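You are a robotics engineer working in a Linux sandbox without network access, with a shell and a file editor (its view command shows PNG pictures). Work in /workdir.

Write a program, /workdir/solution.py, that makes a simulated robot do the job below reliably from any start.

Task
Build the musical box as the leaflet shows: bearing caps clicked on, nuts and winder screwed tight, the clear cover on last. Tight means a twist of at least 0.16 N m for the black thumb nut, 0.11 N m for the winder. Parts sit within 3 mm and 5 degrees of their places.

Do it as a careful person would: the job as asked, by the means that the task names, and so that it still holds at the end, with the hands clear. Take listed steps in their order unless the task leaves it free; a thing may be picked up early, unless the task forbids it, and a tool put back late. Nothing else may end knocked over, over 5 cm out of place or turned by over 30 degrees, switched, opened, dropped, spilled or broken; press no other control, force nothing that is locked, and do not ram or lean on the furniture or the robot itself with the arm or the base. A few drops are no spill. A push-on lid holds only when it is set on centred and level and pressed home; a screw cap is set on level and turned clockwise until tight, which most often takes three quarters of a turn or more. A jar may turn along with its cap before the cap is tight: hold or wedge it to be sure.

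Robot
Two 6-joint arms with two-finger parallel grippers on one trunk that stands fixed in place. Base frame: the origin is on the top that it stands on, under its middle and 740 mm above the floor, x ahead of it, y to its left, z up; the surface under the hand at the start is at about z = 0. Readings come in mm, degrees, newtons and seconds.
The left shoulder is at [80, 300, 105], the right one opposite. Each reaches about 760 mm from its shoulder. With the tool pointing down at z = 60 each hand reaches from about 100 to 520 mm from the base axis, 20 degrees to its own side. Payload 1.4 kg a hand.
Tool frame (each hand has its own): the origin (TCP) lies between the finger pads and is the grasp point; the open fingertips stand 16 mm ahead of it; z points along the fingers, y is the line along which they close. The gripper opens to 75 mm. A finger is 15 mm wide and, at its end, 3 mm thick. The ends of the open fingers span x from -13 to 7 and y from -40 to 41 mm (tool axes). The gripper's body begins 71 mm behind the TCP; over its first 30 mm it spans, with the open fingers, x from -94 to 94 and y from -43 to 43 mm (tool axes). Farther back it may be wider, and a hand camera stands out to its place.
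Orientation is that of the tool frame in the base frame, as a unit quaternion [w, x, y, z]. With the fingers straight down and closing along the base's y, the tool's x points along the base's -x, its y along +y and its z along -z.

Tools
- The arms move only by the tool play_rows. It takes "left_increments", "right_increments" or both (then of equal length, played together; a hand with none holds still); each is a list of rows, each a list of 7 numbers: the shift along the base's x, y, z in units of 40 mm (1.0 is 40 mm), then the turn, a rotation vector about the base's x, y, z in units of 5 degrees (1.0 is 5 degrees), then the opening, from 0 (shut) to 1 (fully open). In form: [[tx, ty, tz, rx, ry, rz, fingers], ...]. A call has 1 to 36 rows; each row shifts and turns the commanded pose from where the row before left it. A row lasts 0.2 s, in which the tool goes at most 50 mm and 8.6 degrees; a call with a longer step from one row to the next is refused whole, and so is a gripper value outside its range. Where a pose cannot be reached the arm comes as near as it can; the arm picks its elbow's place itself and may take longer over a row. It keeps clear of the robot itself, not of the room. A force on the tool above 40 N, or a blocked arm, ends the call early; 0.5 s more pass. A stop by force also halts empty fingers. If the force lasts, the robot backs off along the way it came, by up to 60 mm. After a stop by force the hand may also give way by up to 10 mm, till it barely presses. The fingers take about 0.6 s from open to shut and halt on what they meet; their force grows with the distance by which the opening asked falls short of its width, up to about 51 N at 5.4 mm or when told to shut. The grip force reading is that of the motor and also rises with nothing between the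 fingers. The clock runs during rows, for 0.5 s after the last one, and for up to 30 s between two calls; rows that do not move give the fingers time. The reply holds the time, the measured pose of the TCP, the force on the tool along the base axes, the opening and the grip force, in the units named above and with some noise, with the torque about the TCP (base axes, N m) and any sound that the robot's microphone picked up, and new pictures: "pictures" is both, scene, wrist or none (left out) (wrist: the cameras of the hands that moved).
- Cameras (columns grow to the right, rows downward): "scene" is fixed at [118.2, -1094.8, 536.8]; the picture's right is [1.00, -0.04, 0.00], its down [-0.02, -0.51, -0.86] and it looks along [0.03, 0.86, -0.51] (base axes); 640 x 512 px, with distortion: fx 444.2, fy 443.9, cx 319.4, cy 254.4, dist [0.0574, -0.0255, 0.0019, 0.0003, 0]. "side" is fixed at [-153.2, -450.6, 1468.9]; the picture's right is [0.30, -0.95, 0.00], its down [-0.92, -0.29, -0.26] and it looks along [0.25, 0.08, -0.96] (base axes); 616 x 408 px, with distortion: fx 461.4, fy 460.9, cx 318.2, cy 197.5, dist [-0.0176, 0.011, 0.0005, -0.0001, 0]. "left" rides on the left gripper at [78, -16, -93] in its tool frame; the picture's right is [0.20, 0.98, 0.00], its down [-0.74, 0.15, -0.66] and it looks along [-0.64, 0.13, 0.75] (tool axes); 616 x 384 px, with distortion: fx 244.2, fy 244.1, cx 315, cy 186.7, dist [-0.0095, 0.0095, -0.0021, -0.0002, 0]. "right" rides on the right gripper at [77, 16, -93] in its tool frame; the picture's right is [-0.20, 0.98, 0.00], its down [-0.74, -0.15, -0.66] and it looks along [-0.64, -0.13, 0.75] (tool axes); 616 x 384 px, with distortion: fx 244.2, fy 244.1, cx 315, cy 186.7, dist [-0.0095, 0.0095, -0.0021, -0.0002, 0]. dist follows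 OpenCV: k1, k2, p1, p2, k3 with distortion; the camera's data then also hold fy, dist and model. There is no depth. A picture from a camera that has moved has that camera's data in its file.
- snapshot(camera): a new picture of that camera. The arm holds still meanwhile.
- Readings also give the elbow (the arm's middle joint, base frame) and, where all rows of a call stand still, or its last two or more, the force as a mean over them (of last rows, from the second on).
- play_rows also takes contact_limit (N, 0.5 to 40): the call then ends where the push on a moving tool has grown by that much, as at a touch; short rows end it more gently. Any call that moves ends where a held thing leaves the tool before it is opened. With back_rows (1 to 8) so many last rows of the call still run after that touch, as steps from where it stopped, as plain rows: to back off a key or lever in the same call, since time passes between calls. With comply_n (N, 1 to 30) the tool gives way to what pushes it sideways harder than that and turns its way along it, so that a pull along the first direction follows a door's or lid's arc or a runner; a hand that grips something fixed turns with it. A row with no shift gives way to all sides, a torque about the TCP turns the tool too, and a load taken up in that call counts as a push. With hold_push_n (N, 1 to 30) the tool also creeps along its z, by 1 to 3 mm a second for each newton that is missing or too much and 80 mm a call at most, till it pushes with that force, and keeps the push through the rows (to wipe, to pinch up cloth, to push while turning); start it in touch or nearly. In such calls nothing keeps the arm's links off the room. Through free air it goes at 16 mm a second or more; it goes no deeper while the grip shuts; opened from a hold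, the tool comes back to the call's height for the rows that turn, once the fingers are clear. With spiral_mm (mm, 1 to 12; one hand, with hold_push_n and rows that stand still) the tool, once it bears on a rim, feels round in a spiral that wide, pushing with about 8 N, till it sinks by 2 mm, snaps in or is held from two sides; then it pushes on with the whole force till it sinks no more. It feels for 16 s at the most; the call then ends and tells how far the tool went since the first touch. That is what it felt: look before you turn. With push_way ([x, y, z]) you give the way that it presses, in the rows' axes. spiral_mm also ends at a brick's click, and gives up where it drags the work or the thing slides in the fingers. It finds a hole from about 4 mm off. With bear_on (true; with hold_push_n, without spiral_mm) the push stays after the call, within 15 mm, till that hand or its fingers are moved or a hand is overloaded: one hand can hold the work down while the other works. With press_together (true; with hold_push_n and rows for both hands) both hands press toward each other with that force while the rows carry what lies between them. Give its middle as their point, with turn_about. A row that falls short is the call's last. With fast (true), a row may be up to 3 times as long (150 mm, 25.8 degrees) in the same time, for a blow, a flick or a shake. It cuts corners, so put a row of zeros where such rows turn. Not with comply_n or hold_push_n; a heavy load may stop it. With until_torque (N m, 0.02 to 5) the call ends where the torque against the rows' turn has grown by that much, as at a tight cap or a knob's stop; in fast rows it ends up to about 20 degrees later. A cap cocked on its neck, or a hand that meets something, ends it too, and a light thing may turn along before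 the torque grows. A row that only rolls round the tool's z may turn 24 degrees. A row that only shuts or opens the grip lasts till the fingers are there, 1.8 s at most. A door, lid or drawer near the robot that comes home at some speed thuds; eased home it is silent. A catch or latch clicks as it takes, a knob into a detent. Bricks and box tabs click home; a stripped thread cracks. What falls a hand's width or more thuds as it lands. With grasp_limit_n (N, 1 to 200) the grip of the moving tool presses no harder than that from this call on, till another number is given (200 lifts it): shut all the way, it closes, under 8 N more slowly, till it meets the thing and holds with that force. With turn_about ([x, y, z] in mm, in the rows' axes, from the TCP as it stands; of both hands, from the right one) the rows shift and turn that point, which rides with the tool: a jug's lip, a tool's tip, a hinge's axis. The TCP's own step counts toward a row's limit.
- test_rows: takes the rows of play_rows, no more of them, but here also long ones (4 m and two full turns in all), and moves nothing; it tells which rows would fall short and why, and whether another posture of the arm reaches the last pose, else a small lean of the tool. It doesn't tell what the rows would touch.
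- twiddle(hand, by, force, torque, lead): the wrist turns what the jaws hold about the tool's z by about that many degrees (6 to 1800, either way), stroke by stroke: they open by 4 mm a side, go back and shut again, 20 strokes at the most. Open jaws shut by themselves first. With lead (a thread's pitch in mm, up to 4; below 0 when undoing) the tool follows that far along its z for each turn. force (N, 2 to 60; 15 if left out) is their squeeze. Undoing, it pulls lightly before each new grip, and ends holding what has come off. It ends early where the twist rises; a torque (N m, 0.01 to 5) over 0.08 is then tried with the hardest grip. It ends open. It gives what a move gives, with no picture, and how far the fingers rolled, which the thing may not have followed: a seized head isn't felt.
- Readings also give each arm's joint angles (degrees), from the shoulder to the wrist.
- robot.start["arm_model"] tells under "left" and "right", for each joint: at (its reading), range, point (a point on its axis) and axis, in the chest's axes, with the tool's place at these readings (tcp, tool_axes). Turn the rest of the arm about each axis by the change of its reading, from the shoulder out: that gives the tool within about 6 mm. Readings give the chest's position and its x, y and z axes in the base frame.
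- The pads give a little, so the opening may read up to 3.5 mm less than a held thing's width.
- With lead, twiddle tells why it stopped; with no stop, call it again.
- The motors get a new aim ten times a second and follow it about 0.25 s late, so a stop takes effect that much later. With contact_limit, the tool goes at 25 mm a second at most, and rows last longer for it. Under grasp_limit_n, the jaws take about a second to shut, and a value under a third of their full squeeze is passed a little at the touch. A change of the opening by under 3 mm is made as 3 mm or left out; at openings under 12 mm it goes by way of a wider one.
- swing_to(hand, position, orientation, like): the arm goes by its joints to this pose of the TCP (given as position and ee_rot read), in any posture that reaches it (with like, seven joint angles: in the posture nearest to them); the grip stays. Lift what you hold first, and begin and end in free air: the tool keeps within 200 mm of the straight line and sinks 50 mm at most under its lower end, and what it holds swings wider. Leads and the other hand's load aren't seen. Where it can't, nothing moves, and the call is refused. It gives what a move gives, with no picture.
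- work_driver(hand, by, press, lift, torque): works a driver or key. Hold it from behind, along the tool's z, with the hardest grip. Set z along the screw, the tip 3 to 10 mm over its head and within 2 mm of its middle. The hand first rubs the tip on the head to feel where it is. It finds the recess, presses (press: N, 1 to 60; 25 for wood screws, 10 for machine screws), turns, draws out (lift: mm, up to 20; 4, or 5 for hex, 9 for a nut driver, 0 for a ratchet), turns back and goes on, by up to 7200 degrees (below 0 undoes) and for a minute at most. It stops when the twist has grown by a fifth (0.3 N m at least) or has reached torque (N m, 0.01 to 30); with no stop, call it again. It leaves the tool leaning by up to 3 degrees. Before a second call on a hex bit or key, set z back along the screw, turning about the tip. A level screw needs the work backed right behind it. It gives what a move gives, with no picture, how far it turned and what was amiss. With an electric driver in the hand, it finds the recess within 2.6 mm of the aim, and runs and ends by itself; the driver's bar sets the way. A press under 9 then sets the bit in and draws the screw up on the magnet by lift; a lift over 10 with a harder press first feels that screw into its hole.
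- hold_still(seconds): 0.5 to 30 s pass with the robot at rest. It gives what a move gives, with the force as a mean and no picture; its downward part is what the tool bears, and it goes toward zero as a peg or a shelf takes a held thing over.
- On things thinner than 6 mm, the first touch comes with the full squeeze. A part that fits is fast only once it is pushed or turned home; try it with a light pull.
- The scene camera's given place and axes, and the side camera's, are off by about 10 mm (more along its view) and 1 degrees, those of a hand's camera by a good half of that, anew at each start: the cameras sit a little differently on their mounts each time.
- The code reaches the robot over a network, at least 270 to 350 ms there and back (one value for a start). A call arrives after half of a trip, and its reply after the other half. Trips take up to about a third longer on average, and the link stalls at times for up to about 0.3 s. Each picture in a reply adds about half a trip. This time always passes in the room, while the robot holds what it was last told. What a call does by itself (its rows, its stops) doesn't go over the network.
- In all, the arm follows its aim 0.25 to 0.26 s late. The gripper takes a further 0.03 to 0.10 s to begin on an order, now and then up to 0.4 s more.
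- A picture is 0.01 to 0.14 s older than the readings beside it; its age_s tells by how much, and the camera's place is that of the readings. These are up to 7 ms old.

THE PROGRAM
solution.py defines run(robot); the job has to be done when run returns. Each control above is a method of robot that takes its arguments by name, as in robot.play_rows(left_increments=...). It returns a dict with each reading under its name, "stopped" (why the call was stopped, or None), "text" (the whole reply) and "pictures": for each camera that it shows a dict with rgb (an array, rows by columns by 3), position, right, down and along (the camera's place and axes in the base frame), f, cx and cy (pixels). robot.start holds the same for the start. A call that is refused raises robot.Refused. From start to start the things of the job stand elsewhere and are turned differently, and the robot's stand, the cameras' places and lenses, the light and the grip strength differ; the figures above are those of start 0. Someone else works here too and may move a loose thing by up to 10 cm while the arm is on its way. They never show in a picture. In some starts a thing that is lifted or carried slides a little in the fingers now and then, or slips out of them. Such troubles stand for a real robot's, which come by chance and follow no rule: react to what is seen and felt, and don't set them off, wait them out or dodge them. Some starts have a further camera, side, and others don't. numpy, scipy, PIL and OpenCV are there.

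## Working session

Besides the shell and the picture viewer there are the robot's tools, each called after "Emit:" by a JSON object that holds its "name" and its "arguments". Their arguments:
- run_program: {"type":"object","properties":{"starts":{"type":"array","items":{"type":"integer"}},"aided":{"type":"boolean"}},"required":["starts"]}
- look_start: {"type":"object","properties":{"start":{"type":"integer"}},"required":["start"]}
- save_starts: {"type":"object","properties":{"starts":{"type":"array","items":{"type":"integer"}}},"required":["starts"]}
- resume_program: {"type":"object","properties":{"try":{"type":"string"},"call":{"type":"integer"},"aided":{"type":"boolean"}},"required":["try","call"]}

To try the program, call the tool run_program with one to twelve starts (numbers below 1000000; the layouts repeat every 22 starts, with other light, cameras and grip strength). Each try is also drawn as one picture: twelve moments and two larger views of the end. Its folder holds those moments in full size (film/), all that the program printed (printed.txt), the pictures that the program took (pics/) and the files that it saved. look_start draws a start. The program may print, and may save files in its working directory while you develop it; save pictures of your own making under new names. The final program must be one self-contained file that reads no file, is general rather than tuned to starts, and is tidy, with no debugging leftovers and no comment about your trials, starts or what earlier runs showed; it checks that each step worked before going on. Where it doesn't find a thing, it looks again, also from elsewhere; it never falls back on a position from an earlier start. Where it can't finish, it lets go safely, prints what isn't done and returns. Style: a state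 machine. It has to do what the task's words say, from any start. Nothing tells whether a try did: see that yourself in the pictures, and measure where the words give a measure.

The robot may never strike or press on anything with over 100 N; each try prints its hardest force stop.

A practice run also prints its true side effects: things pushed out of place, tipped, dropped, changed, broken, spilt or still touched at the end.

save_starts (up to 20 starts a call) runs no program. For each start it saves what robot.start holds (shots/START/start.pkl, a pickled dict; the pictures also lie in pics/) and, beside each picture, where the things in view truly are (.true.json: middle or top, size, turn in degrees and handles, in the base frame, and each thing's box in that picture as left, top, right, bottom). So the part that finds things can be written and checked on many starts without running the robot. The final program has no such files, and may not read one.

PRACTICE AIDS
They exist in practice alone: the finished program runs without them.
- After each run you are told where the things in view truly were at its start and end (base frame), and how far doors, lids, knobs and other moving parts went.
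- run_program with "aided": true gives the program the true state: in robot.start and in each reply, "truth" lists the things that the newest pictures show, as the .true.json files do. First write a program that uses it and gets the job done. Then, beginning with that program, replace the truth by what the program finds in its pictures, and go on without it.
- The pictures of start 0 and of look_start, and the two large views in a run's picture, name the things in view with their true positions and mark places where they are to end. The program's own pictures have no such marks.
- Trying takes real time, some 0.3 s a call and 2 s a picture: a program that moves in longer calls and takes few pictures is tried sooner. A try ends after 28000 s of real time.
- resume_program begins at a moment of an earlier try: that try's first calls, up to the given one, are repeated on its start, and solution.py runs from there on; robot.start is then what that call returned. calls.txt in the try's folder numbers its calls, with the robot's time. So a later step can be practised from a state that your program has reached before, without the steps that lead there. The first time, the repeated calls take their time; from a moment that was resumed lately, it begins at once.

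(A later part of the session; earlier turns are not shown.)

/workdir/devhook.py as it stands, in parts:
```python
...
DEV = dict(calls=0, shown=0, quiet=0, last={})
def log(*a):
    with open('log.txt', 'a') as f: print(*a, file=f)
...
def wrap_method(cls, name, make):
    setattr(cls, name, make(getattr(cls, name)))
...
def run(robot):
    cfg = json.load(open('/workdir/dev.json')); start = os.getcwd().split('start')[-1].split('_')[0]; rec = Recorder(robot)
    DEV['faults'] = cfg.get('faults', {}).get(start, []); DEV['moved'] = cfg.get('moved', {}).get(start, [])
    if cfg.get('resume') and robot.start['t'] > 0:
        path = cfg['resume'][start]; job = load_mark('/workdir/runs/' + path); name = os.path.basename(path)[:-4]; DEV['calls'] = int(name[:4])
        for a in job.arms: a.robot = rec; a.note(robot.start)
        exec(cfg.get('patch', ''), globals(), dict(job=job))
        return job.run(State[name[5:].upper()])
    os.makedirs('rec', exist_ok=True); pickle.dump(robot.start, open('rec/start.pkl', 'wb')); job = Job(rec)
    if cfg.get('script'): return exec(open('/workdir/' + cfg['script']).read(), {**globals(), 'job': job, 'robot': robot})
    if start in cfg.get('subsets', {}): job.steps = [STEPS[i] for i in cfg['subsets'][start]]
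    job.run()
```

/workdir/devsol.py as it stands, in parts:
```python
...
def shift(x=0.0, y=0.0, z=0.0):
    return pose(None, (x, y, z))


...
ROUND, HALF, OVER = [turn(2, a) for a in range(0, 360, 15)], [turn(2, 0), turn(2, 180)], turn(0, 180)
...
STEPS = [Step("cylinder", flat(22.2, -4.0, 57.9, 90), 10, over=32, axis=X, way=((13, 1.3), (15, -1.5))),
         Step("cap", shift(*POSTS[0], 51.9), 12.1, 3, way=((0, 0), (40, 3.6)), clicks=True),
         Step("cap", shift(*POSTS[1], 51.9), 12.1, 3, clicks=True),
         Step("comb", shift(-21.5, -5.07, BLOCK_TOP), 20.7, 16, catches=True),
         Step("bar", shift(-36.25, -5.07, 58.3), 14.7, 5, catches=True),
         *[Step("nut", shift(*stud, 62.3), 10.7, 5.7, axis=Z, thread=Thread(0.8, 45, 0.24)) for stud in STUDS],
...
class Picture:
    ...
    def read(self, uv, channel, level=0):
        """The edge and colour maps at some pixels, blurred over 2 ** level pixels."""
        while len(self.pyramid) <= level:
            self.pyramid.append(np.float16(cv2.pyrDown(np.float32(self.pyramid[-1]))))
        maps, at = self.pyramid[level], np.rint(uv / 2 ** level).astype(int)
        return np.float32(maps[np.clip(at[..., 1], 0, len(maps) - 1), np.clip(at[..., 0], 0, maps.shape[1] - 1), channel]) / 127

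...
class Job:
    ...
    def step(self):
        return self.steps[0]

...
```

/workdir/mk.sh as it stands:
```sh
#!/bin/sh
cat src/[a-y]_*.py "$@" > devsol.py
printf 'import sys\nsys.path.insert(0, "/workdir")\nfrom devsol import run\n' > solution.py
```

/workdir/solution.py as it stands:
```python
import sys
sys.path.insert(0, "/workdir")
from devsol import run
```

```bash
cd /workdir; grep -h "^== HAND_OVER" runs/0[2-4]*/log.txt | awk '{print $3}' | sort | uniq -c; grep -A1 "SEEK True" runs/0[2-4]*/log.txt | grep -v "SEEK\|^--" | awk '{print}' | grep -v "up \[ *-\?0\.* *-\?0\.* *1\. *\]" | grep -v " 5\.  *\] up" | cut -c6-130 | head -30; sed -n 1,60p devhook.py | grep -n "faults\|moved" | cut -c1-260; ls exp*.py
```

```text
      1 bar
      1 comb
     37 winder
021_start32/log.txt-        0.48 True [ 249.44 -259.79    5.76] up [-0.    0.96 -0.28]
021_start34/log.txt-        0.27 False [264.31 135.13  58.5 ] up [ 0.26 -0.   -0.97]
021_start34/log.txt-        0.16 False [220.93 153.2   22.25] up [-0.12  0.   -0.99]
021_start34/log.txt-        0.44 False [240.58 134.44  62.66] up [-0.17  0.01 -0.99]
021_start34/log.txt-        0.14 False [238.2  130.46  33.33] up [0.02 0.11 0.99]
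021_start34/log.txt-        0.23 False [235.93 132.9   57.13] up [ 0.65 -0.05 -0.76]
021_start34/log.txt-        0.27 False [235.98 131.37  53.26] up [ 0.7  -0.   -0.72]
021_start34/log.txt-        0.38 False [240.38 134.81  60.93] up [-0.25  0.01  0.97]
021_start34/log.txt-        0.14 False [220.83 114.19  23.61] up [0.06 0.34 0.94]
021_start34/log.txt-        0.38 False [241.06 134.63  62.42] up [-0.18  0.   -0.98]
021_start34/log.txt-        0.18 False [237.56 154.34  37.62] up [ 0.15 -0.03 -0.99]
021_start34/log.txt-        0.27 False [270.21 134.02  52.92] up [-0.2   0.02  0.98]
021_start34/log.txt-        0.21 False [235.71 133.42  53.06] up [-0.58  0.01 -0.81]
023_start22/log.txt-        0.45 True [  95.92 -419.04   15.6 ] up [0.03 0.   1.  ]
023_start22/log.txt-        0.43 True [ 170.8  -428.27   19.18] up [ 0.03 -0.    1.  ]
030_start40/log.txt-        0.30 False [273.75  35.5   51.34] up [ 0.28 -0.38  0.88]
030_start40/log.txt-        0.16 True [ -85.73 -277.96    5.76] up [ 0.    0.96 -0.28]
030_start40/log.txt-        0.28 True [271.96 242.18   5.76] up [ 0.    0.96 -0.28]
030_start40/log.txt-        0.26 True [280.74 241.14   5.76] up [ 0.    0.96 -0.27]
030_start40/log.txt-        0.26 False [286.06 234.32   5.95] up [0.16 0.99 0.05]
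030_start40/log.txt-        0.40 True [289.14 237.15   5.76] up [ 0.    0.96 -0.28]
030_start43/log.txt-        0.33 False [119.67  77.34  15.48] up [-0.45  0.02  0.89]
030_start43/log.txt-        0.58 False [120.75  76.65  13.91] up [0.43 0.   0.9 ]
030_start43/log.txt-        0.59 False [120.39  76.73  14.22] up [0.43 0.   0.9 ]
030_start43/log.txt-        0.59 False [120.45  76.78  13.93] up [0.43 0.01 0.9 ]
030_start43/log.txt-        0.57 False [120.72  76.61  14.28] up [0.43 0.01 0.9 ]
030_start43/log.txt-        0.53 False [120.36  77.02  14.79] up [0.43 0.   0.9 ]
030_start43/log.txt-        0.54 False [120.28  77.02  14.8 ] up [0.43 0.01 0.9 ]
030_start43/log.txt-        0.44 False [120.66  76.92  14.68] up [0.43 0.   0.9 ]
030_start43/log.txt-        0.56 False [120.51  76.93  14.51] up [0.43 0.   0.9 ]
exp1.py
exp2.py
exp3.py
exp4.py
exp5.py
exp6.py
exp7.py
```

```bash
cd /workdir; grep -A1 "SEEK True" runs/03[1-9]*/log.txt runs/04*/log.txt | grep -v "SEEK\|^--" | grep -v "up \[ *-\?0\.[0-9]* *-\?0\.[0-9]* *1\. *\]" | grep -v " 5\.  *\] up\| 5\.76\]" | cut -c6-130 | head -30; grep -n "faults\|moved" devhook.py | cut -c1-330; head -c 1500 exp7.py
```

```text
032_start43/log.txt-        0.56 False [120.73  76.71  13.95] up [0.43 0.01 0.9 ]
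037_start75/log.txt-        0.16 True [ 480.86 -165.02   10.97] up [-0.31  0.   -0.95]
038_start44/log.txt-        0.40 True [  -1.83 -474.27   15.54] up [0.03 0.34 0.94]
038_start54/log.txt-        0.51 False [ 426.74 -148.9    15.16] up [-0.06 -0.   -1.  ]
046_start123/log.txt-        0.18 False [ 474.96 -259.53    3.12] up [-0.    0.9  -0.44]
046_start123/log.txt-        0.16 False [-70.78  71.1   11.08] up [ 0.03  0.05 -1.  ]
046_start123/log.txt-        0.18 False [-55.55  73.22  32.02] up [-0.   -0.41  0.91]
046_start123/log.txt-        0.16 True [-83.46  68.92   3.  ] up [ 0.  0. -1.]
048_start240/log.txt-        0.41 True [  53.32 -106.24   18.4 ] up [ 0.03 -0.17  0.98]
123:        job = DEV.get('job'); faults = DEV.get('faults', [])
124:        if job and self.load is not None and faults and STEPS.index(job.step) == faults[0][0] and DEV['state'] in faults[0][2:] + ['insert']:
125:            share = faults.pop(0)[1]; rs = self.readings_through(postures); n = max(1, round(share * len(rs)))
132:def _moved(f):
133:    """Test: the part is believed to lie elsewhere, as if it had been moved."""
136:        if self.steps and STEPS.index(self.step) in DEV.get('moved', ()):
145:wrap_method(Job, 'next_step', _moved)
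195:    DEV['faults'] = cfg.get('faults', {}).get(start, []); DEV['moved'] = cfg.get('moved', {}).get(start, [])
import sys,os
cwd=os.getcwd();sys.path.insert(0,'/workdir');os.chdir('/workdir')
from truth import things
s=int(cwd.split('start')[-1].split('_')[0])%22
TH=things(s);os.chdir(cwd)
NAMES={'pinned cylinder':'cylinder','steel comb':'comb','copper clamp bar':'bar','spring barrel':'barrel','governor wheel':'wheel','air brake':'brake','clear cover':'cover','bearing cap':'cap','black thumb nut':'nut','winder':'winder'}
def true_pose(t):
    k=NAMES[t['name']];x,y,z=t['centre'];yaw=t['yaw'];f=t['foot_top_z'][0]
    if k=='cap': return flat(x,y,0,yaw+90)@CAP_LYING
    if k=='winder': return flat(x,y,0,yaw)@WINDER_LYING
    if k=="cylinder": return flat(x,y,z,yaw+180)@turn(1,-1.7 if z<16 else 0)
    if k in('comb','bar','cover'): return flat(x,y,f,yaw+90)
    return flat(x,y,0,yaw)
B=job.belief;room=job.room;Z6=np.zeros((6,6))
for a in job.arms: job.hands.park(a)
name={9:'wheel',15:'cap',16:'winder',1:'nut'}[s]
T=min((true_pose(t) for t in TH if NAMES.get(t['name'])==name),key=lambda T:T[0,3])
body=next(b for b in job.parts if b.name==name);B.put(body,T,Z6);kind=KINDS[name]
def ok(arm,T,spare):
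    low,high=(B.rough_readings(arm,raised(T,h)) for h in(-3,HOVER))
    way=arm.readings_through([np.r_[high[0],TUCKED[1:]],high])
    for d in ((X,-X,Y,-Y) if spare else (X,)):
        for q in(low,high):
            ans=arm.rehearse(way+[shift(*spare*d)@arm.reading_at(q)])
            if 'last pose' in ans: return False,('low' if q is low else 'high')+str(d[:2])+ans.split('(row')[1][3:70]
```

```bash
cd /workdir; sed -n 119,146p devhook.py | cut -c1-260
```

```text
wrap_method(Seeker, 'enter', _senter)
def _follow(f):
    """Fault injection: opens the fingers part way along a carry."""
    def g(self, postures, **k):
        job = DEV.get('job'); faults = DEV.get('faults', [])
        if job and self.load is not None and faults and STEPS.index(job.step) == faults[0][0] and DEV['state'] in faults[0][2:] + ['insert']:
            share = faults.pop(0)[1]; rs = self.readings_through(postures); n = max(1, round(share * len(rs)))
            self.play(rs[:n], rest=0); body, self.load = self.load, None
            self.grip(self.gap + 12); self.belief.lose(body); log('** INJECTED DROP at', body.last); self.grip(0)
            raise Slip('injected')
        return f(self, postures, **k)
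    return g
wrap_method(Arm, 'follow', _follow)
def _moved(f):
    """Test: the part is believed to lie elsewhere, as if it had been moved."""
    def g(self):
        r = f(self)
        if self.steps and STEPS.index(self.step) in DEV.get('moved', ()):
            rnd = np.random.default_rng(DEV['calls']); free = self.eyes.table.room(self.room.obstacles())
            for b in self.parts:
                if b.name == self.step.name and b.T is not None and b in self.belief.bodies:
                    opts = [shift(*rnd.uniform(45, 100) * about(2, rnd.uniform(0, 360))[:, 0]) @ b.T @ np.eye(4) for _ in range(40)]
                    b.T = max(opts, key=lambda T: min(self.eyes.table.at(free, apply(T, b.shape.corners)).min(), 25) - abs(T[0, 3] - 250) / 40)
                    log('** BELIEF MOVED', b.name, b.T[:3, 3])
        return r
    return g
wrap_method(Job, 'next_step', _moved)
def _statics():
```

```bash
cd /workdir; python - <<'E'
s=open('devhook.py').read()
s=s.replace("""        return r
    return g
wrap_method(Job, 'next_step', _moved)""","""        if self.steps and STEPS.index(self.step) in DEV.get('flipped', ()):
            b = next(b for b in self.parts if b.name == self.step.name and b.seat is None and b.T is not None)
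            b.T = b.T @ shift(z=b.shape.corners[:, 2].max()) @ OVER; log('** BELIEF FLIPPED', b.name)
        return r
    return g
wrap_method(Job, 'next_step', _moved)""").replace("DEV['moved'] = cfg.get('moved', {}).get(start, [])","DEV['moved'] = cfg.get('moved', {}).get(start, []); DEV['flipped'] = cfg.get('flipped', {}).get(start, [])")
open('devhook.py','w').write(s)
import json
json.dump({"subsets":{"241":[3,4,5],"242":[3,4,5,6],"244":[3,4,5,6],"245":[7,9,10],"246":[7,9,10],"248":[0,3,4],"252":[7,8,11],"253":[0,1,2]},
"flipped":{"241":[5]},
"faults":{"242":[[5,.4],[5,.6],[6,.5],[6,1.0]],"244":[[5,.9],[5,.5],[6,.7],[6,.3]],"245":[[7,.5],[7,.9],[9,.5],[9,.95],[10,.5],[10,.95]],"246":[[7,.7],[9,.7],[9,.4],[10,.7],[10,.4]],
"248":[[3,.5],[3,.8],[4,.5],[4,.9]],"252":[[8,.5],[8,.9],[11,.5]],"253":[[0,.6],[1,.9],[2,.95],[2,.5]]}},open('dev.json','w'))
E
./mk.sh devhook.py
```

```text
(no output)
```

Emit:
{"name": "run_program", "arguments": {"starts": [241,242,244,245,246,248,252,253]}}

```text
start 241: the program ran to its end; ended at 7085 s after 1504 calls; force stops 0; side effects: none; picture: runs/049_start241/film.png
truly, at the start (base frame, mm): pinned cylinder middle [22.0, -117.0, 18.0], turned 161.0 degrees; steel comb middle [369.0, -171.0, 17.0], turned -118.0 degrees; copper clamp bar middle [423.0, -200.0, 16.0], turned -118.0 degrees; spring barrel middle [264.0, -316.0, 11.0], turned -108.0 degrees; governor wheel middle [200.0, -243.0, 9.0], turned 55.0 degrees; air brake middle [226.0, -190.0, 12.0], turned 159.0 degrees; clear cover middle [386.0, 83.0, 50.0], turned -92.0 degrees; bearing cap middle [349.0, -291.0, 5.0], turned -123.0 degrees; bearing cap middle [197.0, -318.0, 5.0], turned 36.0 degrees; black thumb nut middle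 [234.0, -100.0, 7.0], turned 109.0 degrees; black thumb nut middle [324.0, -351.0, 7.0], turned -48.0 degrees; winder middle [182.0, -107.0, 6.0], turned 170.0 degrees; key block middle [362.0, 388.0, 29.0], turned -90.0 degrees; comb rest middle [386.0, -181.0, 7.0], turned -118.0 degrees; key block middle [205.0, 388.0, 29.0], turned -90.0 degrees; musical box leaflet middle [569.0, -110.0, 133.0], turned -90.0 degrees
truly, at the end (base frame, mm): pinned cylinder middle [22.0, -117.0, 18.0], turned 161.0 degrees; steel comb middle [217.0, 64.0, 56.0], turned -92.0 degrees; copper clamp bar middle [203.0, 64.0, 61.0], turned -93.0 degrees; spring barrel middle [264.0, -316.0, 11.0], turned -108.0 degrees; governor wheel middle [200.0, -243.0, 9.0], turned 55.0 degrees; air brake middle [226.0, -190.0, 12.0], turned 159.0 degrees; clear cover middle [386.0, 83.0, 50.0], turned -92.0 degrees; bearing cap middle [349.0, -291.0, 5.0], turned -123.0 degrees; bearing cap middle [197.0, -318.0, 5.0], turned 36.0 degrees; black thumb nut middle [203.0, 96.0, 70.0], turned 115.0 degrees; black thumb nut middle [324.0, -351.0, 7.0], turned -48.0 degrees; winder middle [182.0, -107.0, 6.0], turned 170.0 degrees; key block middle [205.0, 388.0, 29.0], turned -90.0 degrees; black piano key middle [182.0, 535.0, 15.0], turned -180.0 degrees; black piano key middle [224.0, 535.0, 15.0], turned -180.0 degrees; black piano key middle [140.0, 535.0, 15.0], turned -180.0 degrees
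setback at call 160 screw nut the fingers did not close on it
Setback with the nut: the fingers did not close on it.
setback at call 235 screw nut it does not get tight
Setback with the nut: it does not get tight.
setback at call 311 screw nut it does not get tight
Setback with the nut: it does not get tight.
setback at call 387 screw nut it does not get tight
Setback with the nut: it does not get tight.
setback at call 462 screw nut it does not get tight
Setback with the nut: it does not get tight.
setback at call 478 screw nut a move was refused: row 1 steps farther than a row can; nothing moved
Setback with the nut: a move was refused: row 1 steps farther than a row can; nothing moved.
setback at call 494 screw nut a move was refused: row 1 steps farther than a row can; nothing moved
Setback with the nut: a move was refused: row 1 steps farther than a row can; nothing moved.
setback at call 509 screw nut a move was refused: row 1 steps farther than a row can; nothing moved
Setback with the nut: a move was refused: row 1 steps farther than a row can; nothing moved.
setback at call 585 screw nut it does not get tight
Setback with the nut: it does not get tight.
setback at call 662 screw nut it does not get tight
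Setback with the nut: it does not get tight.
setback at call 737 screw nut it does not get tight
Setback with the nut: it does not get tight.
setback at call 814 screw nut it does not get tight
Setback with the nut: it does not get tight.
setback at call 890 screw nut it does not get tight
Setback with the nut: it does not get tight.
setback at call 966 screw nut it does not get tight
Setback with the nut: it does not get tight.
setback at call 1042 screw nut it does not get tight
Setback with the nut: it does not get tight.
setback at call 1118 screw nut it does not get tight
Setback with the nut: it does not get tight.
setback at call 1194 screw nut it does not get tight
Setback with the nut: it does not get tight.
setback at call 1270 screw nut it does not get tight
Setback with the nut: it does not get tight.
setback at call 1346 screw nut it does not get tight
Setback with the nut: it does not get tight.
setback at call 1422 screw nut it does not get tight
Setback with the nut: it does not get tight.
setback at call 1497 screw nut it does not get tight
Setback with the nut: it does not get tight.
Not done: nut. Stopped at the nut: it does not get tight.

start 242: the program ran to its end; ended at 7666 s after 12778 calls; force stops 0; side effects: none; picture: runs/049_start242/film.png
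truly, at the start (base frame, mm): pinned cylinder middle [12.0, -473.0, 15.0], turned -144.0 degrees; steel comb middle [375.0, -400.0, 17.0], turned -90.0 degrees; copper clamp bar middle [436.0, -400.0, 16.0], turned -90.0 degrees; spring barrel middle [143.0, -504.0, 11.0], turned 92.0 degrees; governor wheel middle [359.0, -519.0, 9.0], turned 63.0 degrees; air brake middle [383.0, -308.0, 12.0], turned -179.0 degrees; clear cover middle [442.0, -123.0, 50.0], turned -89.0 degrees; bearing cap middle [300.0, -350.0, 5.0], turned -164.0 degrees; bearing cap middle [303.0, -402.0, 5.0], turned 122.0 degrees; black thumb nut middle [74.0, -601.0, 7.0], turned 31.0 degrees; black thumb nut middle [477.0, -471.0, 7.0], turned 171.0 degrees; winder middle [391.0, -599.0, 6.0], turned -48.0 degrees; front strip middle [403.0, 310.0, 12.0], turned -90.0 degrees; fall board middle [447.0, 310.0, 15.0], turned -90.0 degrees; black piano key middle [358.0, 285.0, 15.0], turned -180.0 degrees; black piano key middle [316.0, 285.0, 15.0], turned -180.0 degrees
truly, at the end (base frame, mm): pinned cylinder middle [12.0, -473.0, 15.0], turned -144.0 degrees; steel comb middle [254.0, -166.0, 56.0], turned -89.0 degrees; copper clamp bar middle [238.0, -166.0, 61.0], turned 90.0 degrees; spring barrel middle [143.0, -504.0, 11.0], turned 92.0 degrees; governor wheel middle [359.0, -519.0, 9.0], turned 63.0 degrees; air brake middle [383.0, -308.0, 12.0], turned -179.0 degrees; clear cover middle [442.0, -123.0, 50.0], turned -89.0 degrees; bearing cap middle [300.0, -350.0, 5.0], turned -164.0 degrees; bearing cap middle [303.0, -402.0, 5.0], turned 122.0 degrees; black thumb nut middle [239.0, -133.0, 69.0], turned 132.0 degrees; black thumb nut middle [102.0, -227.0, 11.0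], turned 81.0 degrees; winder middle [391.0, -599.0, 6.0], turned -48.0 degrees; cylinder rest middle [220.0, -400.0, 7.0], turned -90.0 degrees; black piano key middle [190.0, 285.0, 15.0], turned -180.0 degrees; black piano key middle [232.0, 285.0, 15.0], turned -180.0 degrees; comb rest middle [395.0, -400.0, 7.0], turned -90.0 degrees
with the nut: it is not to be found.
setback at call 4264 search nut it is not to be found
Setback with the nut: it is not to be found.
setback at call 4266 grasp nut it is not where it was
Setback with the nut: it is not where it was.
setback at call 4672 slide nut no hand can pick it up
Setback with the nut: no hand can pick it up.
setback at call 4769 slide nut no hand can pick it up
Setback with the nut: no hand can pick it up.
setback at call 5377 slide nut no hand can pick it up
Setback with the nut: no hand can pick it up.
setback at call 5909 slide nut no hand can pick it up
Setback with the nut: no hand can pick it up.
setback at call 6574 slide nut no hand can pick it up
Setback with the nut: no hand can pick it up.
setback at call 7184 slide nut no hand can pick it up
Setback with the nut: no hand can pick it up.
setback at call 7351 slide nut no hand can pick it up
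Setback with the nut: no hand can pick it up.
setback at call 7896 slide nut no hand can pick it up
Setback with the nut: no hand can pick it up.
setback at call 8110 slide nut no hand can pick it up
Setback with the nut: no hand can pick it up.
setback at call 8135 search nut it is not to be found
Setback with the nut: it is not to be found.
setback at call 8782 slide nut no hand can pick it up
Setback with the nut: no hand can pick it up.
setback at call 9263 slide nut no hand can pick it up
Setback with the nut: no hand can pick it up.
setback at call 9602 slide nut no hand can pick it up
Setback with the nut: no hand can pick it up.
setback at call 9627 search nut it is not to be found
Setback with the nut: it is not to be found.
setback at call 10024 slide nut no hand can pick it up
Setback with the nut: no hand can pick it up.
setback at call 10432 slide nut no hand can pick it up
Setback with the nut: no hand can pick it up.
setback at call 11022 slide nut no hand can pick it up
Setback with the nut: no hand can pick it up.
setback at call 11318 slide nut no hand can pick it up
Setback with the nut: no hand can pick it up.
setback at call 11727 slide nut no hand can pick it up
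Setback with the nut: no hand can pick it up.
setback at call 12109 slide nut no hand can pick it up
Setback with the nut: no hand can pick it up.
setback at call 12126 search nut it is not to be found
Setback with the nut: it is not to be found.
setback at call 12778 slide nut no hand can pick it up
Setback with the nut: no hand can pick it up.
Not done: nut. Stopped at the nut: no hand can pick it up.

start 244: the program ran to its end; ended at 5988 s after 1396 calls; force stops 0; side effects: none; picture: runs/049_start244/film.png
truly, at the start (base frame, mm): pinned cylinder middle [219.0, -239.0, 20.0], turned -80.0 degrees; steel comb middle [298.0, -180.0, 17.0], turned -87.0 degrees; copper clamp bar middle [359.0, -177.0, 16.0], turned -87.0 degrees; spring barrel middle [193.0, -391.0, 11.0], turned 109.0 degrees; governor wheel middle [151.0, -307.0, 9.0], turned 44.0 degrees; air brake middle [432.0, -316.0, 12.0], turned -121.0 degrees; clear cover middle [441.0, 49.0, 50.0], turned -88.0 degrees; bearing cap middle [294.0, -384.0, 5.0], turned -23.0 degrees; bearing cap middle [446.0, -236.0, 5.0], turned -75.0 degrees; black thumb nut middle [329.0, -290.0, 7.0], turned 158.0 degrees; black thumb nut middle [420.0, -181.0, 7.0], turned -65.0 degrees; winder middle [119.0, -125.0, 6.0], turned -134.0 degrees; key block middle [412.0, 338.0, 29.0], turned -90.0 degrees; key block middle [255.0, 338.0, 29.0], turned -90.0 degrees; comb rest middle [318.0, -179.0, 7.0], turned -87.0 degrees; black piano key middle [358.0, 485.0, 15.0], turned -180.0 degrees
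truly, at the end (base frame, mm): pinned cylinder middle [219.0, -239.0, 20.0], turned -80.0 degrees; steel comb middle [242.0, 22.0, 56.0], turned -86.0 degrees; copper clamp bar middle [226.0, 21.0, 61.0], turned -87.0 degrees; spring barrel middle [193.0, -391.0, 11.0], turned 109.0 degrees; governor wheel middle [151.0, -307.0, 9.0], turned 44.0 degrees; air brake middle [432.0, -316.0, 12.0], turned -121.0 degrees; clear cover middle [441.0, 49.0, 50.0], turned -88.0 degrees; bearing cap middle [294.0, -384.0, 5.0], turned -23.0 degrees; bearing cap middle [446.0, -236.0, 5.0], turned -75.0 degrees; black thumb nut middle [329.0, -290.0, 7.0], turned 158.0 degrees; black thumb nut middle [224.0, 54.0, 70.0], turned 124.0 degrees; winder middle [119.0, -125.0, 6.0], turned -134.0 degrees; key block middle [255.0, 338.0, 29.0], turned -90.0 degrees; black piano key middle [358.0, 485.0, 15.0], turned -180.0 degrees; key block middle [412.0, 338.0, 29.0], turned -90.0 degrees; cylinder rest middle [220.0, -241.0, 7.0], turned -80.0 degrees
 the fingers met something on their way down.
setback at call 124 grasp bar the fingers met something on their way down
Setback with the bar: the fingers met something on their way down.
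setback at call 200 insert nut injected
Setback with the nut: injected.
setback at call 221 slide nut no hand can pick it up
Setback with the nut: no hand can pick it up.
setback at call 250 slide nut no hand can pick it up
Setback with the nut: no hand can pick it up.
setback at call 291 insert nut injected
Setback with the nut: injected.
setback at call 396 screw nut the fingers did not close on it
Setback with the nut: the fingers did not close on it.
setback at call 470 screw nut it does not get tight
Setback with the nut: it does not get tight.
setback at call 484 screw nut a move was refused: row 1 steps farther than a row can; nothing moved
Setback with the nut: a move was refused: row 1 steps farther than a row can; nothing moved.
setback at call 558 screw nut it does not get tight
Setback with the nut: it does not get tight.
setback at call 620 screw nut the fingers did not close on it
Setback with the nut: the fingers did not close on it.
setback at call 693 screw nut it does not get tight
Setback with the nut: it does not get tight.
setback at call 767 screw nut it does not get tight
Setback with the nut: it does not get tight.
setback at call 782 screw nut a move was refused: row 1 steps farther than a row can; nothing moved
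Setback with the nut: a move was refused: row 1 steps farther than a row can; nothing moved.
setback at call 856 screw nut it does not get tight
Setback with the nut: it does not get tight.
setback at call 930 screw nut it does not get tight
Setback with the nut: it does not get tight.
setback at call 1004 screw nut it does not get tight
Setback with the nut: it does not get tight.
setback at call 1078 screw nut it does not get tight
Setback with the nut: it does not get tight.
setback at call 1094 screw nut the fingers did not close on it
Setback with the nut: the fingers did not close on it.
setback at call 1168 screw nut it does not get tight
Setback with the nut: it does not get tight.
setback at call 1242 screw nut it does not get tight
Setback with the nut: it does not get tight.
setback at call 1316 screw nut it does not get tight
Setback with the nut: it does not get tight.
setback at call 1390 screw nut it does not get tight
Setback with the nut: it does not get tight.
Not done: nut, nut. Stopped at the nut: it does not get tight.

start 245: the program ran to its end; ended at 921 s after 491 calls; force stops 0; side effects: none; picture: runs/049_start245/film.png
truly, at the start (base frame, mm): pinned cylinder middle [113.0, 28.0, 15.0], turned -63.0 degrees; steel comb middle [375.0, -100.0, 17.0], turned -90.0 degrees; copper clamp bar middle [436.0, -100.0, 16.0], turned -90.0 degrees; spring barrel middle [116.0, -174.0, 11.0], turned 179.0 degrees; governor wheel middle [481.0, -119.0, 9.0], turned -49.0 degrees; air brake middle [355.0, -265.0, 12.0], turned -180.0 degrees; clear cover middle [441.0, 156.0, 50.0], turned -91.0 degrees; bearing cap middle [224.0, -206.0, 5.0], turned -132.0 degrees; bearing cap middle [320.0, -117.0, 5.0], turned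 -43.0 degrees; black thumb nut middle [321.0, -191.0, 7.0], turned 141.0 degrees; black thumb nut middle [300.0, -262.0, 7.0], turned 142.0 degrees; winder middle [437.0, -16.0, 6.0], turned -169.0 degrees; key block middle [412.0, 438.0, 29.0], turned -90.0 degrees; key block middle [255.0, 438.0, 29.0], turned -90.0 degrees; musical box base middle [275.0, 140.0, 37.0], turned -90.0 degrees; comb rest middle [395.0, -100.0, 7.0], turned -90.0 degrees
truly, at the end (base frame, mm): 
setback at call 64 insert barrel injected
Setback with the barrel: injected.
setback at call 69 search barrel it is not to be found
Setback with the barrel: it is not to be found.
setback at call 101 search barrel it is not to be found
Setback with the barrel: it is not to be found.
setback at call 108 search barrel it is not to be found
Setback with the barrel: it is not to be found.
setback at call 142 search barrel it is not to be found
Setback with the barrel: it is not to be found.
setback at call 153 search barrel it is not to be found
Setback with the barrel: it is not to be found.
setback at call 184 search barrel it is not to be found
Setback with the barrel: it is not to be found.
setback at call 194 search barrel it is not to be found
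Setback with the barrel: it is not to be found.
setback at call 221 search barrel it is not to be found
Setback with the barrel: it is not to be found.
setback at call 231 search barrel it is not to be found
Setback with the barrel: it is not to be found.
setback at call 267 search barrel it is not to be found
Setback with the barrel: it is not to be found.
setback at call 278 search barrel it is not to be found
Setback with the barrel: it is not to be found.
setback at call 305 search barrel it is not to be found
Setback with the barrel: it is not to be found.
setback at call 317 search barrel it is not to be found
Setback with the barrel: it is not to be found.
setback at call 344 search barrel it is not to be found
Setback with the barrel: it is not to be found.
setback at call 354 search barrel it is not to be found
Setback with the barrel: it is not to be found.
setback at call 392 search barrel it is not to be found
Setback with the barrel: it is not to be found.
setback at call 406 search barrel it is not to be found
Setback with the barrel: it is not to be found.
setback at call 437 search barrel it is not to be found
Setback with the barrel: it is not to be found.
setback at call 455 search barrel it is not to be found
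Setback with the barrel: it is not to be found.
setback at call 488 search barrel it is not to be found
Setback with the barrel: it is not to be found.
Not done: barrel, brake, wheel. Stopped at the barrel: it is not to be found.

start 246: the program ran to its end; ended at 672 s after 459 calls; force stops 0; side effects: none; picture: runs/049_start246/film.png
truly, at the start (base frame, mm): pinned cylinder middle [268.0, -85.0, 18.0], turned -49.0 degrees; steel comb middle [375.0, -100.0, 17.0], turned -90.0 degrees; copper clamp bar middle [436.0, -100.0, 16.0], turned -90.0 degrees; spring barrel middle [241.0, -248.0, 11.0], turned 40.0 degrees; governor wheel middle [155.0, -106.0, 9.0], turned 22.0 degrees; air brake middle [482.0, -17.0, 12.0], turned 91.0 degrees; clear cover middle [440.0, 137.0, 50.0], turned -92.0 degrees; bearing cap middle [234.0, -314.0, 5.0], turned -26.0 degrees; bearing cap middle [318.0, -259.0, 5.0], turned -56.0 degrees; black thumb nut middle [62.0, -61.0, 7.0], turned 37.0 degrees; black thumb nut middle [488.0, -108.0, 7.0], turned -19.0 degrees; winder middle [404.0, -190.0, 6.0], turned 161.0 degrees; key block middle [412.0, 438.0, 29.0], turned -90.0 degrees; key block middle [255.0, 438.0, 29.0], turned -90.0 degrees; musical box base middle [275.0, 140.0, 37.0], turned -90.0 degrees; comb rest middle [395.0, -100.0, 7.0], turned -90.0 degrees
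truly, at the end (base frame, mm): pinned cylinder middle [268.0, -85.0, 18.0], turned -48.0 degrees; steel comb middle [375.0, -100.0, 17.0], turned -90.0 degrees; copper clamp bar middle [436.0, -100.0, 16.0], turned -90.0 degrees; spring barrel middle [251.0, 230.0, 45.0], turned 98.0 degrees; governor wheel middle [297.0, 48.0, 43.0], turned 126.0 degrees; air brake middle [253.0, 48.0, 49.0], turned 90.0 degrees; clear cover middle [440.0, 137.0, 50.0], turned -92.0 degrees; bearing cap middle [234.0, -314.0, 5.0], turned -26.0 degrees; bearing cap middle [318.0, -259.0, 5.0], turned -56.0 degrees; black thumb nut middle [62.0, -61.0, 7.0], turned 37.0 degrees; black thumb nut middle [488.0, -108.0, 7.0], turned -19.0 degrees; winder middle [404.0, -190.0, 6.0], turned 161.0 degrees; key block middle [255.0, 438.0, 29.0], turned -90.0 degrees; black piano key middle [190.0, 585.0, 15.0], turned -180.0 degrees; black piano key middle [232.0, 585.0, 15.0], turned -180.0 degrees; black piano key middle [274.0, 585.0, 15.0], turned -180.0 degrees
setback at call 121 insert barrel injected
Setback with the barrel: injected.
setback at call 239 insert brake injected
Setback with the brake: injected.
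setback at call 320 insert brake injected
Setback with the brake: injected.
setback at call 380 insert wheel injected
Setback with the wheel: injected.
setback at call 420 insert wheel injected
Setback with the wheel: injected.
The musical box is built.

start 248: the program ran to its end; ended at 1544 s after 1612 calls; force stops 0; side effects: none; picture: runs/049_start248/film.png
truly, at the start (base frame, mm): pinned cylinder middle [121.0, 40.0, 20.0], turned -119.0 degrees; steel comb middle [308.0, -128.0, 17.0], turned -95.0 degrees; copper clamp bar middle [369.0, -133.0, 16.0], turned -95.0 degrees; spring barrel middle [84.0, -155.0, 11.0], turned -70.0 degrees; governor wheel middle [158.0, -77.0, 9.0], turned -24.0 degrees; air brake middle [215.0, -53.0, 12.0], turned 175.0 degrees; clear cover middle [441.0, 155.0, 50.0], turned -92.0 degrees; bearing cap middle [377.0, -52.0, 5.0], turned -92.0 degrees; bearing cap middle [200.0, -207.0, 5.0], turned 76.0 degrees; black thumb nut middle [402.0, -216.0, 7.0], turned -116.0 degrees; black thumb nut middle [429.0, -81.0, 7.0], turned -122.0 degrees; winder middle [221.0, -295.0, 6.0], turned -56.0 degrees; key block middle [412.0, 438.0, 29.0], turned -90.0 degrees; comb rest middle [328.0, -129.0, 7.0], turned -95.0 degrees; key block middle [255.0, 438.0, 29.0], turned -90.0 degrees; musical box base middle [275.0, 140.0, 37.0], turned -90.0 degrees
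truly, at the end (base frame, mm): pinned cylinder middle [297.0, 136.0, 58.0], turned -90.0 degrees; steel comb middle [254.0, 135.0, 56.0], turned -90.0 degrees; copper clamp bar middle [369.0, -133.0, 16.0], turned -95.0 degrees; spring barrel middle [84.0, -155.0, 11.0], turned -70.0 degrees; governor wheel middle [158.0, -77.0, 9.0], turned -24.0 degrees; air brake middle [194.0, -127.0, 12.0], turned 177.0 degrees; clear cover middle [441.0, 155.0, 50.0], turned -92.0 degrees; bearing cap middle [377.0, -52.0, 5.0], turned -92.0 degrees; bearing cap middle [200.0, -207.0, 5.0], turned 76.0 degrees; black thumb nut middle [402.0, -216.0, 7.0], turned -116.0 degrees; black thumb nut middle [429.0, -81.0, 7.0], turned -122.0 degrees; winder middle [221.0, -295.0, 6.0], turned -56.0 degrees; key block middle [255.0, 438.0, 29.0], turned -90.0 degrees; black piano key middle [190.0, 585.0, 15.0], turned -180.0 degrees; black piano key middle [232.0, 585.0, 15.0], turned -180.0 degrees; black piano key middle [274.0, 585.0, 15.0], turned -180.0 degrees
setback at call 138 grasp comb the arm fell short
Setback with the comb: the arm fell short.
setback at call 345 set_down comb it slipped out of the fingers
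Setback with the comb: it slipped out of the fingers.
setback at call 370 slide comb no hand can pick it up
Setback with the comb: no hand can pick it up.
setback at call 432 slide comb no hand can pick it up
Setback with the comb: no hand can pick it up.
setback at call 468 grasp comb the arm was stopped on its way
Setback with the comb: the arm was stopped on its way.
setback at call 546 grasp comb the arm was stopped on its way
Setback with the comb: the arm was stopped on its way.
setback at call 677 slide comb the arm fell short
Setback with the comb: the arm fell short.
setback at call 734 grasp comb the arm was stopped on its way
Setback with the comb: the arm was stopped on its way.
setback at call 802 grasp comb the arm was stopped on its way
Setback with the comb: the arm was stopped on its way.
setback at call 950 slide comb the fingers met something on their way down
Setback with the comb: the fingers met something on their way down.
setback at call 991 grasp comb the arm was stopped on its way
Setback with the comb: the arm was stopped on its way.
setback at call 1150 slide comb no hand can pick it up
Setback with the comb: no hand can pick it up.
setback at call 1180 grasp comb the arm fell short
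Setback with the comb: the arm fell short.
setback at call 1386 grasp comb the arm fell short
Setback with the comb: the arm fell short.
setback at call 1426 insert comb injected
Setback with the comb: injected.
setback at call 1465 insert comb injected
Setback with the comb: injected.
setback at call 1488 search comb it is not to be found
Setback with the comb: it is not to be found.
setback at call 1533 grasp comb the fingers met something on their way down
Setback with the comb: the fingers met something on their way down.
setback at call 1544 slide comb no hand can pick it up
Setback with the comb: no hand can pick it up.
setback at call 1588 slide comb no hand can pick it up
Setback with the comb: no hand can pick it up.
setback at call 1610 search comb it is not to be found
Setback with the comb: it is not to be found.
Not done: comb, bar. Stopped at the comb: it is not to be found.

start 252: the program ran to its end; ended at 1336 s after 820 calls; force stops 0; side effects: none; picture: runs/049_start252/film.png
truly, at the start (base frame, mm): pinned cylinder middle [88.0, -112.0, 20.0], turned -88.0 degrees; steel comb middle [375.0, -150.0, 17.0], turned -90.0 degrees; copper clamp bar middle [436.0, -150.0, 16.0], turned -90.0 degrees; spring barrel middle [247.0, -197.0, 11.0], turned -47.0 degrees; governor wheel middle [397.0, -313.0, 9.0], turned -94.0 degrees; air brake middle [229.0, -85.0, 12.0], turned -150.0 degrees; clear cover middle [437.0, 92.0, 50.0], turned -89.0 degrees; bearing cap middle [160.0, -75.0, 5.0], turned -69.0 degrees; bearing cap middle [305.0, -295.0, 5.0], turned -65.0 degrees; black thumb nut middle [438.0, -67.0, 7.0], turned -155.0 degrees; black thumb nut middle [368.0, -370.0, 7.0], turned 76.0 degrees; winder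 middle [249.0, -270.0, 6.0], turned -49.0 degrees; key block middle [412.0, 388.0, 29.0], turned -90.0 degrees; comb rest middle [395.0, -150.0, 7.0], turned -90.0 degrees; key block middle [255.0, 388.0, 29.0], turned -90.0 degrees; black piano key middle [358.0, 535.0, 15.0], turned -180.0 degrees
truly, at the end (base frame, mm): pinned cylinder middle [88.0, -112.0, 20.0], turned -88.0 degrees; steel comb middle [375.0, -150.0, 17.0], turned -90.0 degrees; copper clamp bar middle [436.0, -150.0, 16.0], turned -90.0 degrees; spring barrel middle [251.0, 179.0, 45.0], turned -21.0 degrees; governor wheel middle [398.0, -313.0, 9.0], turned -94.0 degrees; air brake middle [229.0, -85.0, 12.0], turned -150.0 degrees; clear cover middle [437.0, 92.0, 50.0], turned -89.0 degrees; bearing cap middle [160.0, -75.0, 5.0], turned -69.0 degrees; bearing cap middle [305.0, -295.0, 5.0], turned -65.0 degrees; black thumb nut middle [438.0, -67.0, 7.0], turned -155.0 degrees; black thumb nut middle [368.0, -370.0, 7.0], turned 76.0 degrees; winder middle [358.0, 29.0, 15.0], turned 115.0 degrees; black piano key middle [190.0, 535.0, 15.0], turned -180.0 degrees; black piano key middle [232.0, 535.0, 15.0], turned -180.0 degrees; key block middle [255.0, 388.0, 29.0], turned -90.0 degrees; black piano key middle [274.0, 535.0, 15.0], turned -180.0 degrees
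setback at call 216 insert winder injected
Setback with the winder: injected.
setback at call 232 grasp winder the fingers did not close on it
Setback with the winder: the fingers did not close on it.
setback at call 251 grasp winder the fingers did not close on it
Setback with the winder: the fingers did not close on it.
setback at call 269 grasp winder the fingers met something on their way down
Setback with the winder: the fingers met something on their way down.
setback at call 290 grasp winder the fingers did not close on it
Setback with the winder: the fingers did not close on it.
setback at call 305 search winder it is not to be found
Setback with the winder: it is not to be found.
setback at call 344 search winder it is not to be found
Setback with the winder: it is not to be found.
setback at call 371 search winder it is not to be found
Setback with the winder: it is not to be found.
setback at call 399 slide winder no hand can pick it up
Setback with the winder: no hand can pick it up.
setback at call 527 grasp winder it is not where it was
Setback with the winder: it is not where it was.
setback at call 532 search winder it is not to be found
Setback with the winder: it is not to be found.
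setback at call 582 search winder it is not to be found
Setback with the winder: it is not to be found.
setback at call 614 grasp winder it is not where it was
Setback with the winder: it is not where it was.
setback at call 628 search winder it is not to be found
Setback with the winder: it is not to be found.
setback at call 669 search winder it is not to be found
Setback with the winder: it is not to be found.
setback at call 678 slide winder no hand can pick it up
Setback with the winder: no hand can pick it up.
setback at call 693 search winder it is not to be found
Setback with the winder: it is not to be found.
setback at call 735 grasp winder the fingers did not close on it
Setback with the winder: the fingers did not close on it.
setback at call 764 search winder it is not to be found
Setback with the winder: it is not to be found.
setback at call 811 search winder it is not to be found
Setback with the winder: it is not to be found.
setback at call 818 search winder it is not to be found
Setback with the winder: it is not to be found.
Not done: winder, cover. Stopped at the winder: it is not to be found.

start 253: the program ran to its end; ended at 2335 s after 1330 calls; force stops 0; side effects: none; picture: runs/049_start253/film.png
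truly, at the start (base frame, mm): pinned cylinder middle [88.0, -144.0, 19.0], turned -33.0 degrees; steel comb middle [375.0, -200.0, 17.0], turned -90.0 degrees; copper clamp bar middle [436.0, -200.0, 16.0], turned -90.0 degrees; spring barrel middle [263.0, -266.0, 11.0], turned 69.0 degrees; governor wheel middle [261.0, -176.0, 9.0], turned -65.0 degrees; air brake middle [413.0, -365.0, 12.0], turned 147.0 degrees; clear cover middle [444.0, 51.0, 50.0], turned -90.0 degrees; bearing cap middle [211.0, -332.0, 5.0], turned -137.0 degrees; bearing cap middle [389.0, -99.0, 5.0], turned 0.0 degrees; black thumb nut middle [359.0, -309.0, 7.0], turned -70.0 degrees; black thumb nut middle [295.0, -322.0, 7.0], turned -178.0 degrees; winder middle [465.0, -117.0, 6.0], turned 148.0 degrees; key block middle [412.0, 338.0, 29.0], turned -90.0 degrees; comb rest middle [395.0, -200.0, 7.0], turned -90.0 degrees; key block middle [255.0, 338.0, 29.0], turned -90.0 degrees; black piano key middle [358.0, 485.0, 15.0], turned -180.0 degrees
truly, at the end (base frame, mm): pinned cylinder middle [297.0, 36.0, 58.0], turned -90.0 degrees; steel comb middle [375.0, -200.0, 17.0], turned -90.0 degrees; copper clamp bar middle [436.0, -200.0, 16.0], turned -90.0 degrees; spring barrel middle [263.0, -266.0, 11.0], turned 69.0 degrees; governor wheel middle [261.0, -176.0, 9.0], turned -65.0 degrees; air brake middle [413.0, -365.0, 12.0], turned 147.0 degrees; clear cover middle [444.0, 51.0, 50.0], turned -90.0 degrees; bearing cap middle [364.0, 39.0, 5.0], turned -16.0 degrees; bearing cap middle [297.0, 101.0, 64.0], turned -89.0 degrees; black thumb nut middle [359.0, -309.0, 7.0], turned -70.0 degrees; black thumb nut middle [295.0, -322.0, 7.0], turned -178.0 degrees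; winder middle [465.0, -117.0, 6.0], turned 148.0 degrees; black piano key middle [190.0, 485.0, 15.0], turned -180.0 degrees; black piano key middle [232.0, 485.0, 15.0], turned -180.0 degrees; black piano key middle [274.0, 485.0, 15.0], turned -180.0 degrees; black piano key middle [316.0, 485.0, 15.0], turned -180.0 degrees
is not to be found.
setback at call 164 insert cylinder injected
Setback with the cylinder: injected.
setback at call 360 insert cap injected
Setback with the cap: injected.
setback at call 386 search cap it is not to be found
Setback with the cap: it is not to be found.
setback at call 433 search cap it is not to be found
Setback with the cap: it is not to be found.
setback at call 596 search cap it is not to be found
Setback with the cap: it is not to be found.
setback at call 642 slide cap no hand can pick it up
Setback with the cap: no hand can pick it up.
setback at call 667 search cap it is not to be found
Setback with the cap: it is not to be found.
setback at call 714 search cap it is not to be found
Setback with the cap: it is not to be found.
setback at call 740 search cap it is not to be found
Setback with the cap: it is not to be found.
setback at call 783 search cap it is not to be found
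Setback with the cap: it is not to be found.
setback at call 813 search cap it is not to be found
Setback with the cap: it is not to be found.
setback at call 848 slide cap no hand can pick it up
Setback with the cap: no hand can pick it up.
setback at call 872 search cap it is not to be found
Setback with the cap: it is not to be found.
setback at call 924 search cap it is not to be found
Setback with the cap: it is not to be found.
setback at call 968 grasp cap it is not where it was
Setback with the cap: it is not where it was.
setback at call 993 search cap it is not to be found
Setback with the cap: it is not to be found.
setback at call 1041 search cap it is not to be found
Setback with the cap: it is not to be found.
setback at call 1072 search cap it is not to be found
Setback with the cap: it is not to be found.
setback at call 1113 slide cap no hand can pick it up
Setback with the cap: no hand can pick it up.
setback at call 1160 search cap it is not to be found
Setback with the cap: it is not to be found.
setback at call 1186 search cap it is not to be found
Setback with the cap: it is not to be found.
setback at call 1229 slide cap no hand can pick it up
Setback with the cap: no hand can pick it up.
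setback at call 1252 search cap it is not to be found
Setback with the cap: it is not to be found.
setback at call 1301 search cap it is not to be found
Setback with the cap: it is not to be found.
setback at call 1327 search cap it is not to be found
Setback with the cap: it is not to be found.
Not done: cap. Stopped at the cap: it is not to be found.
```

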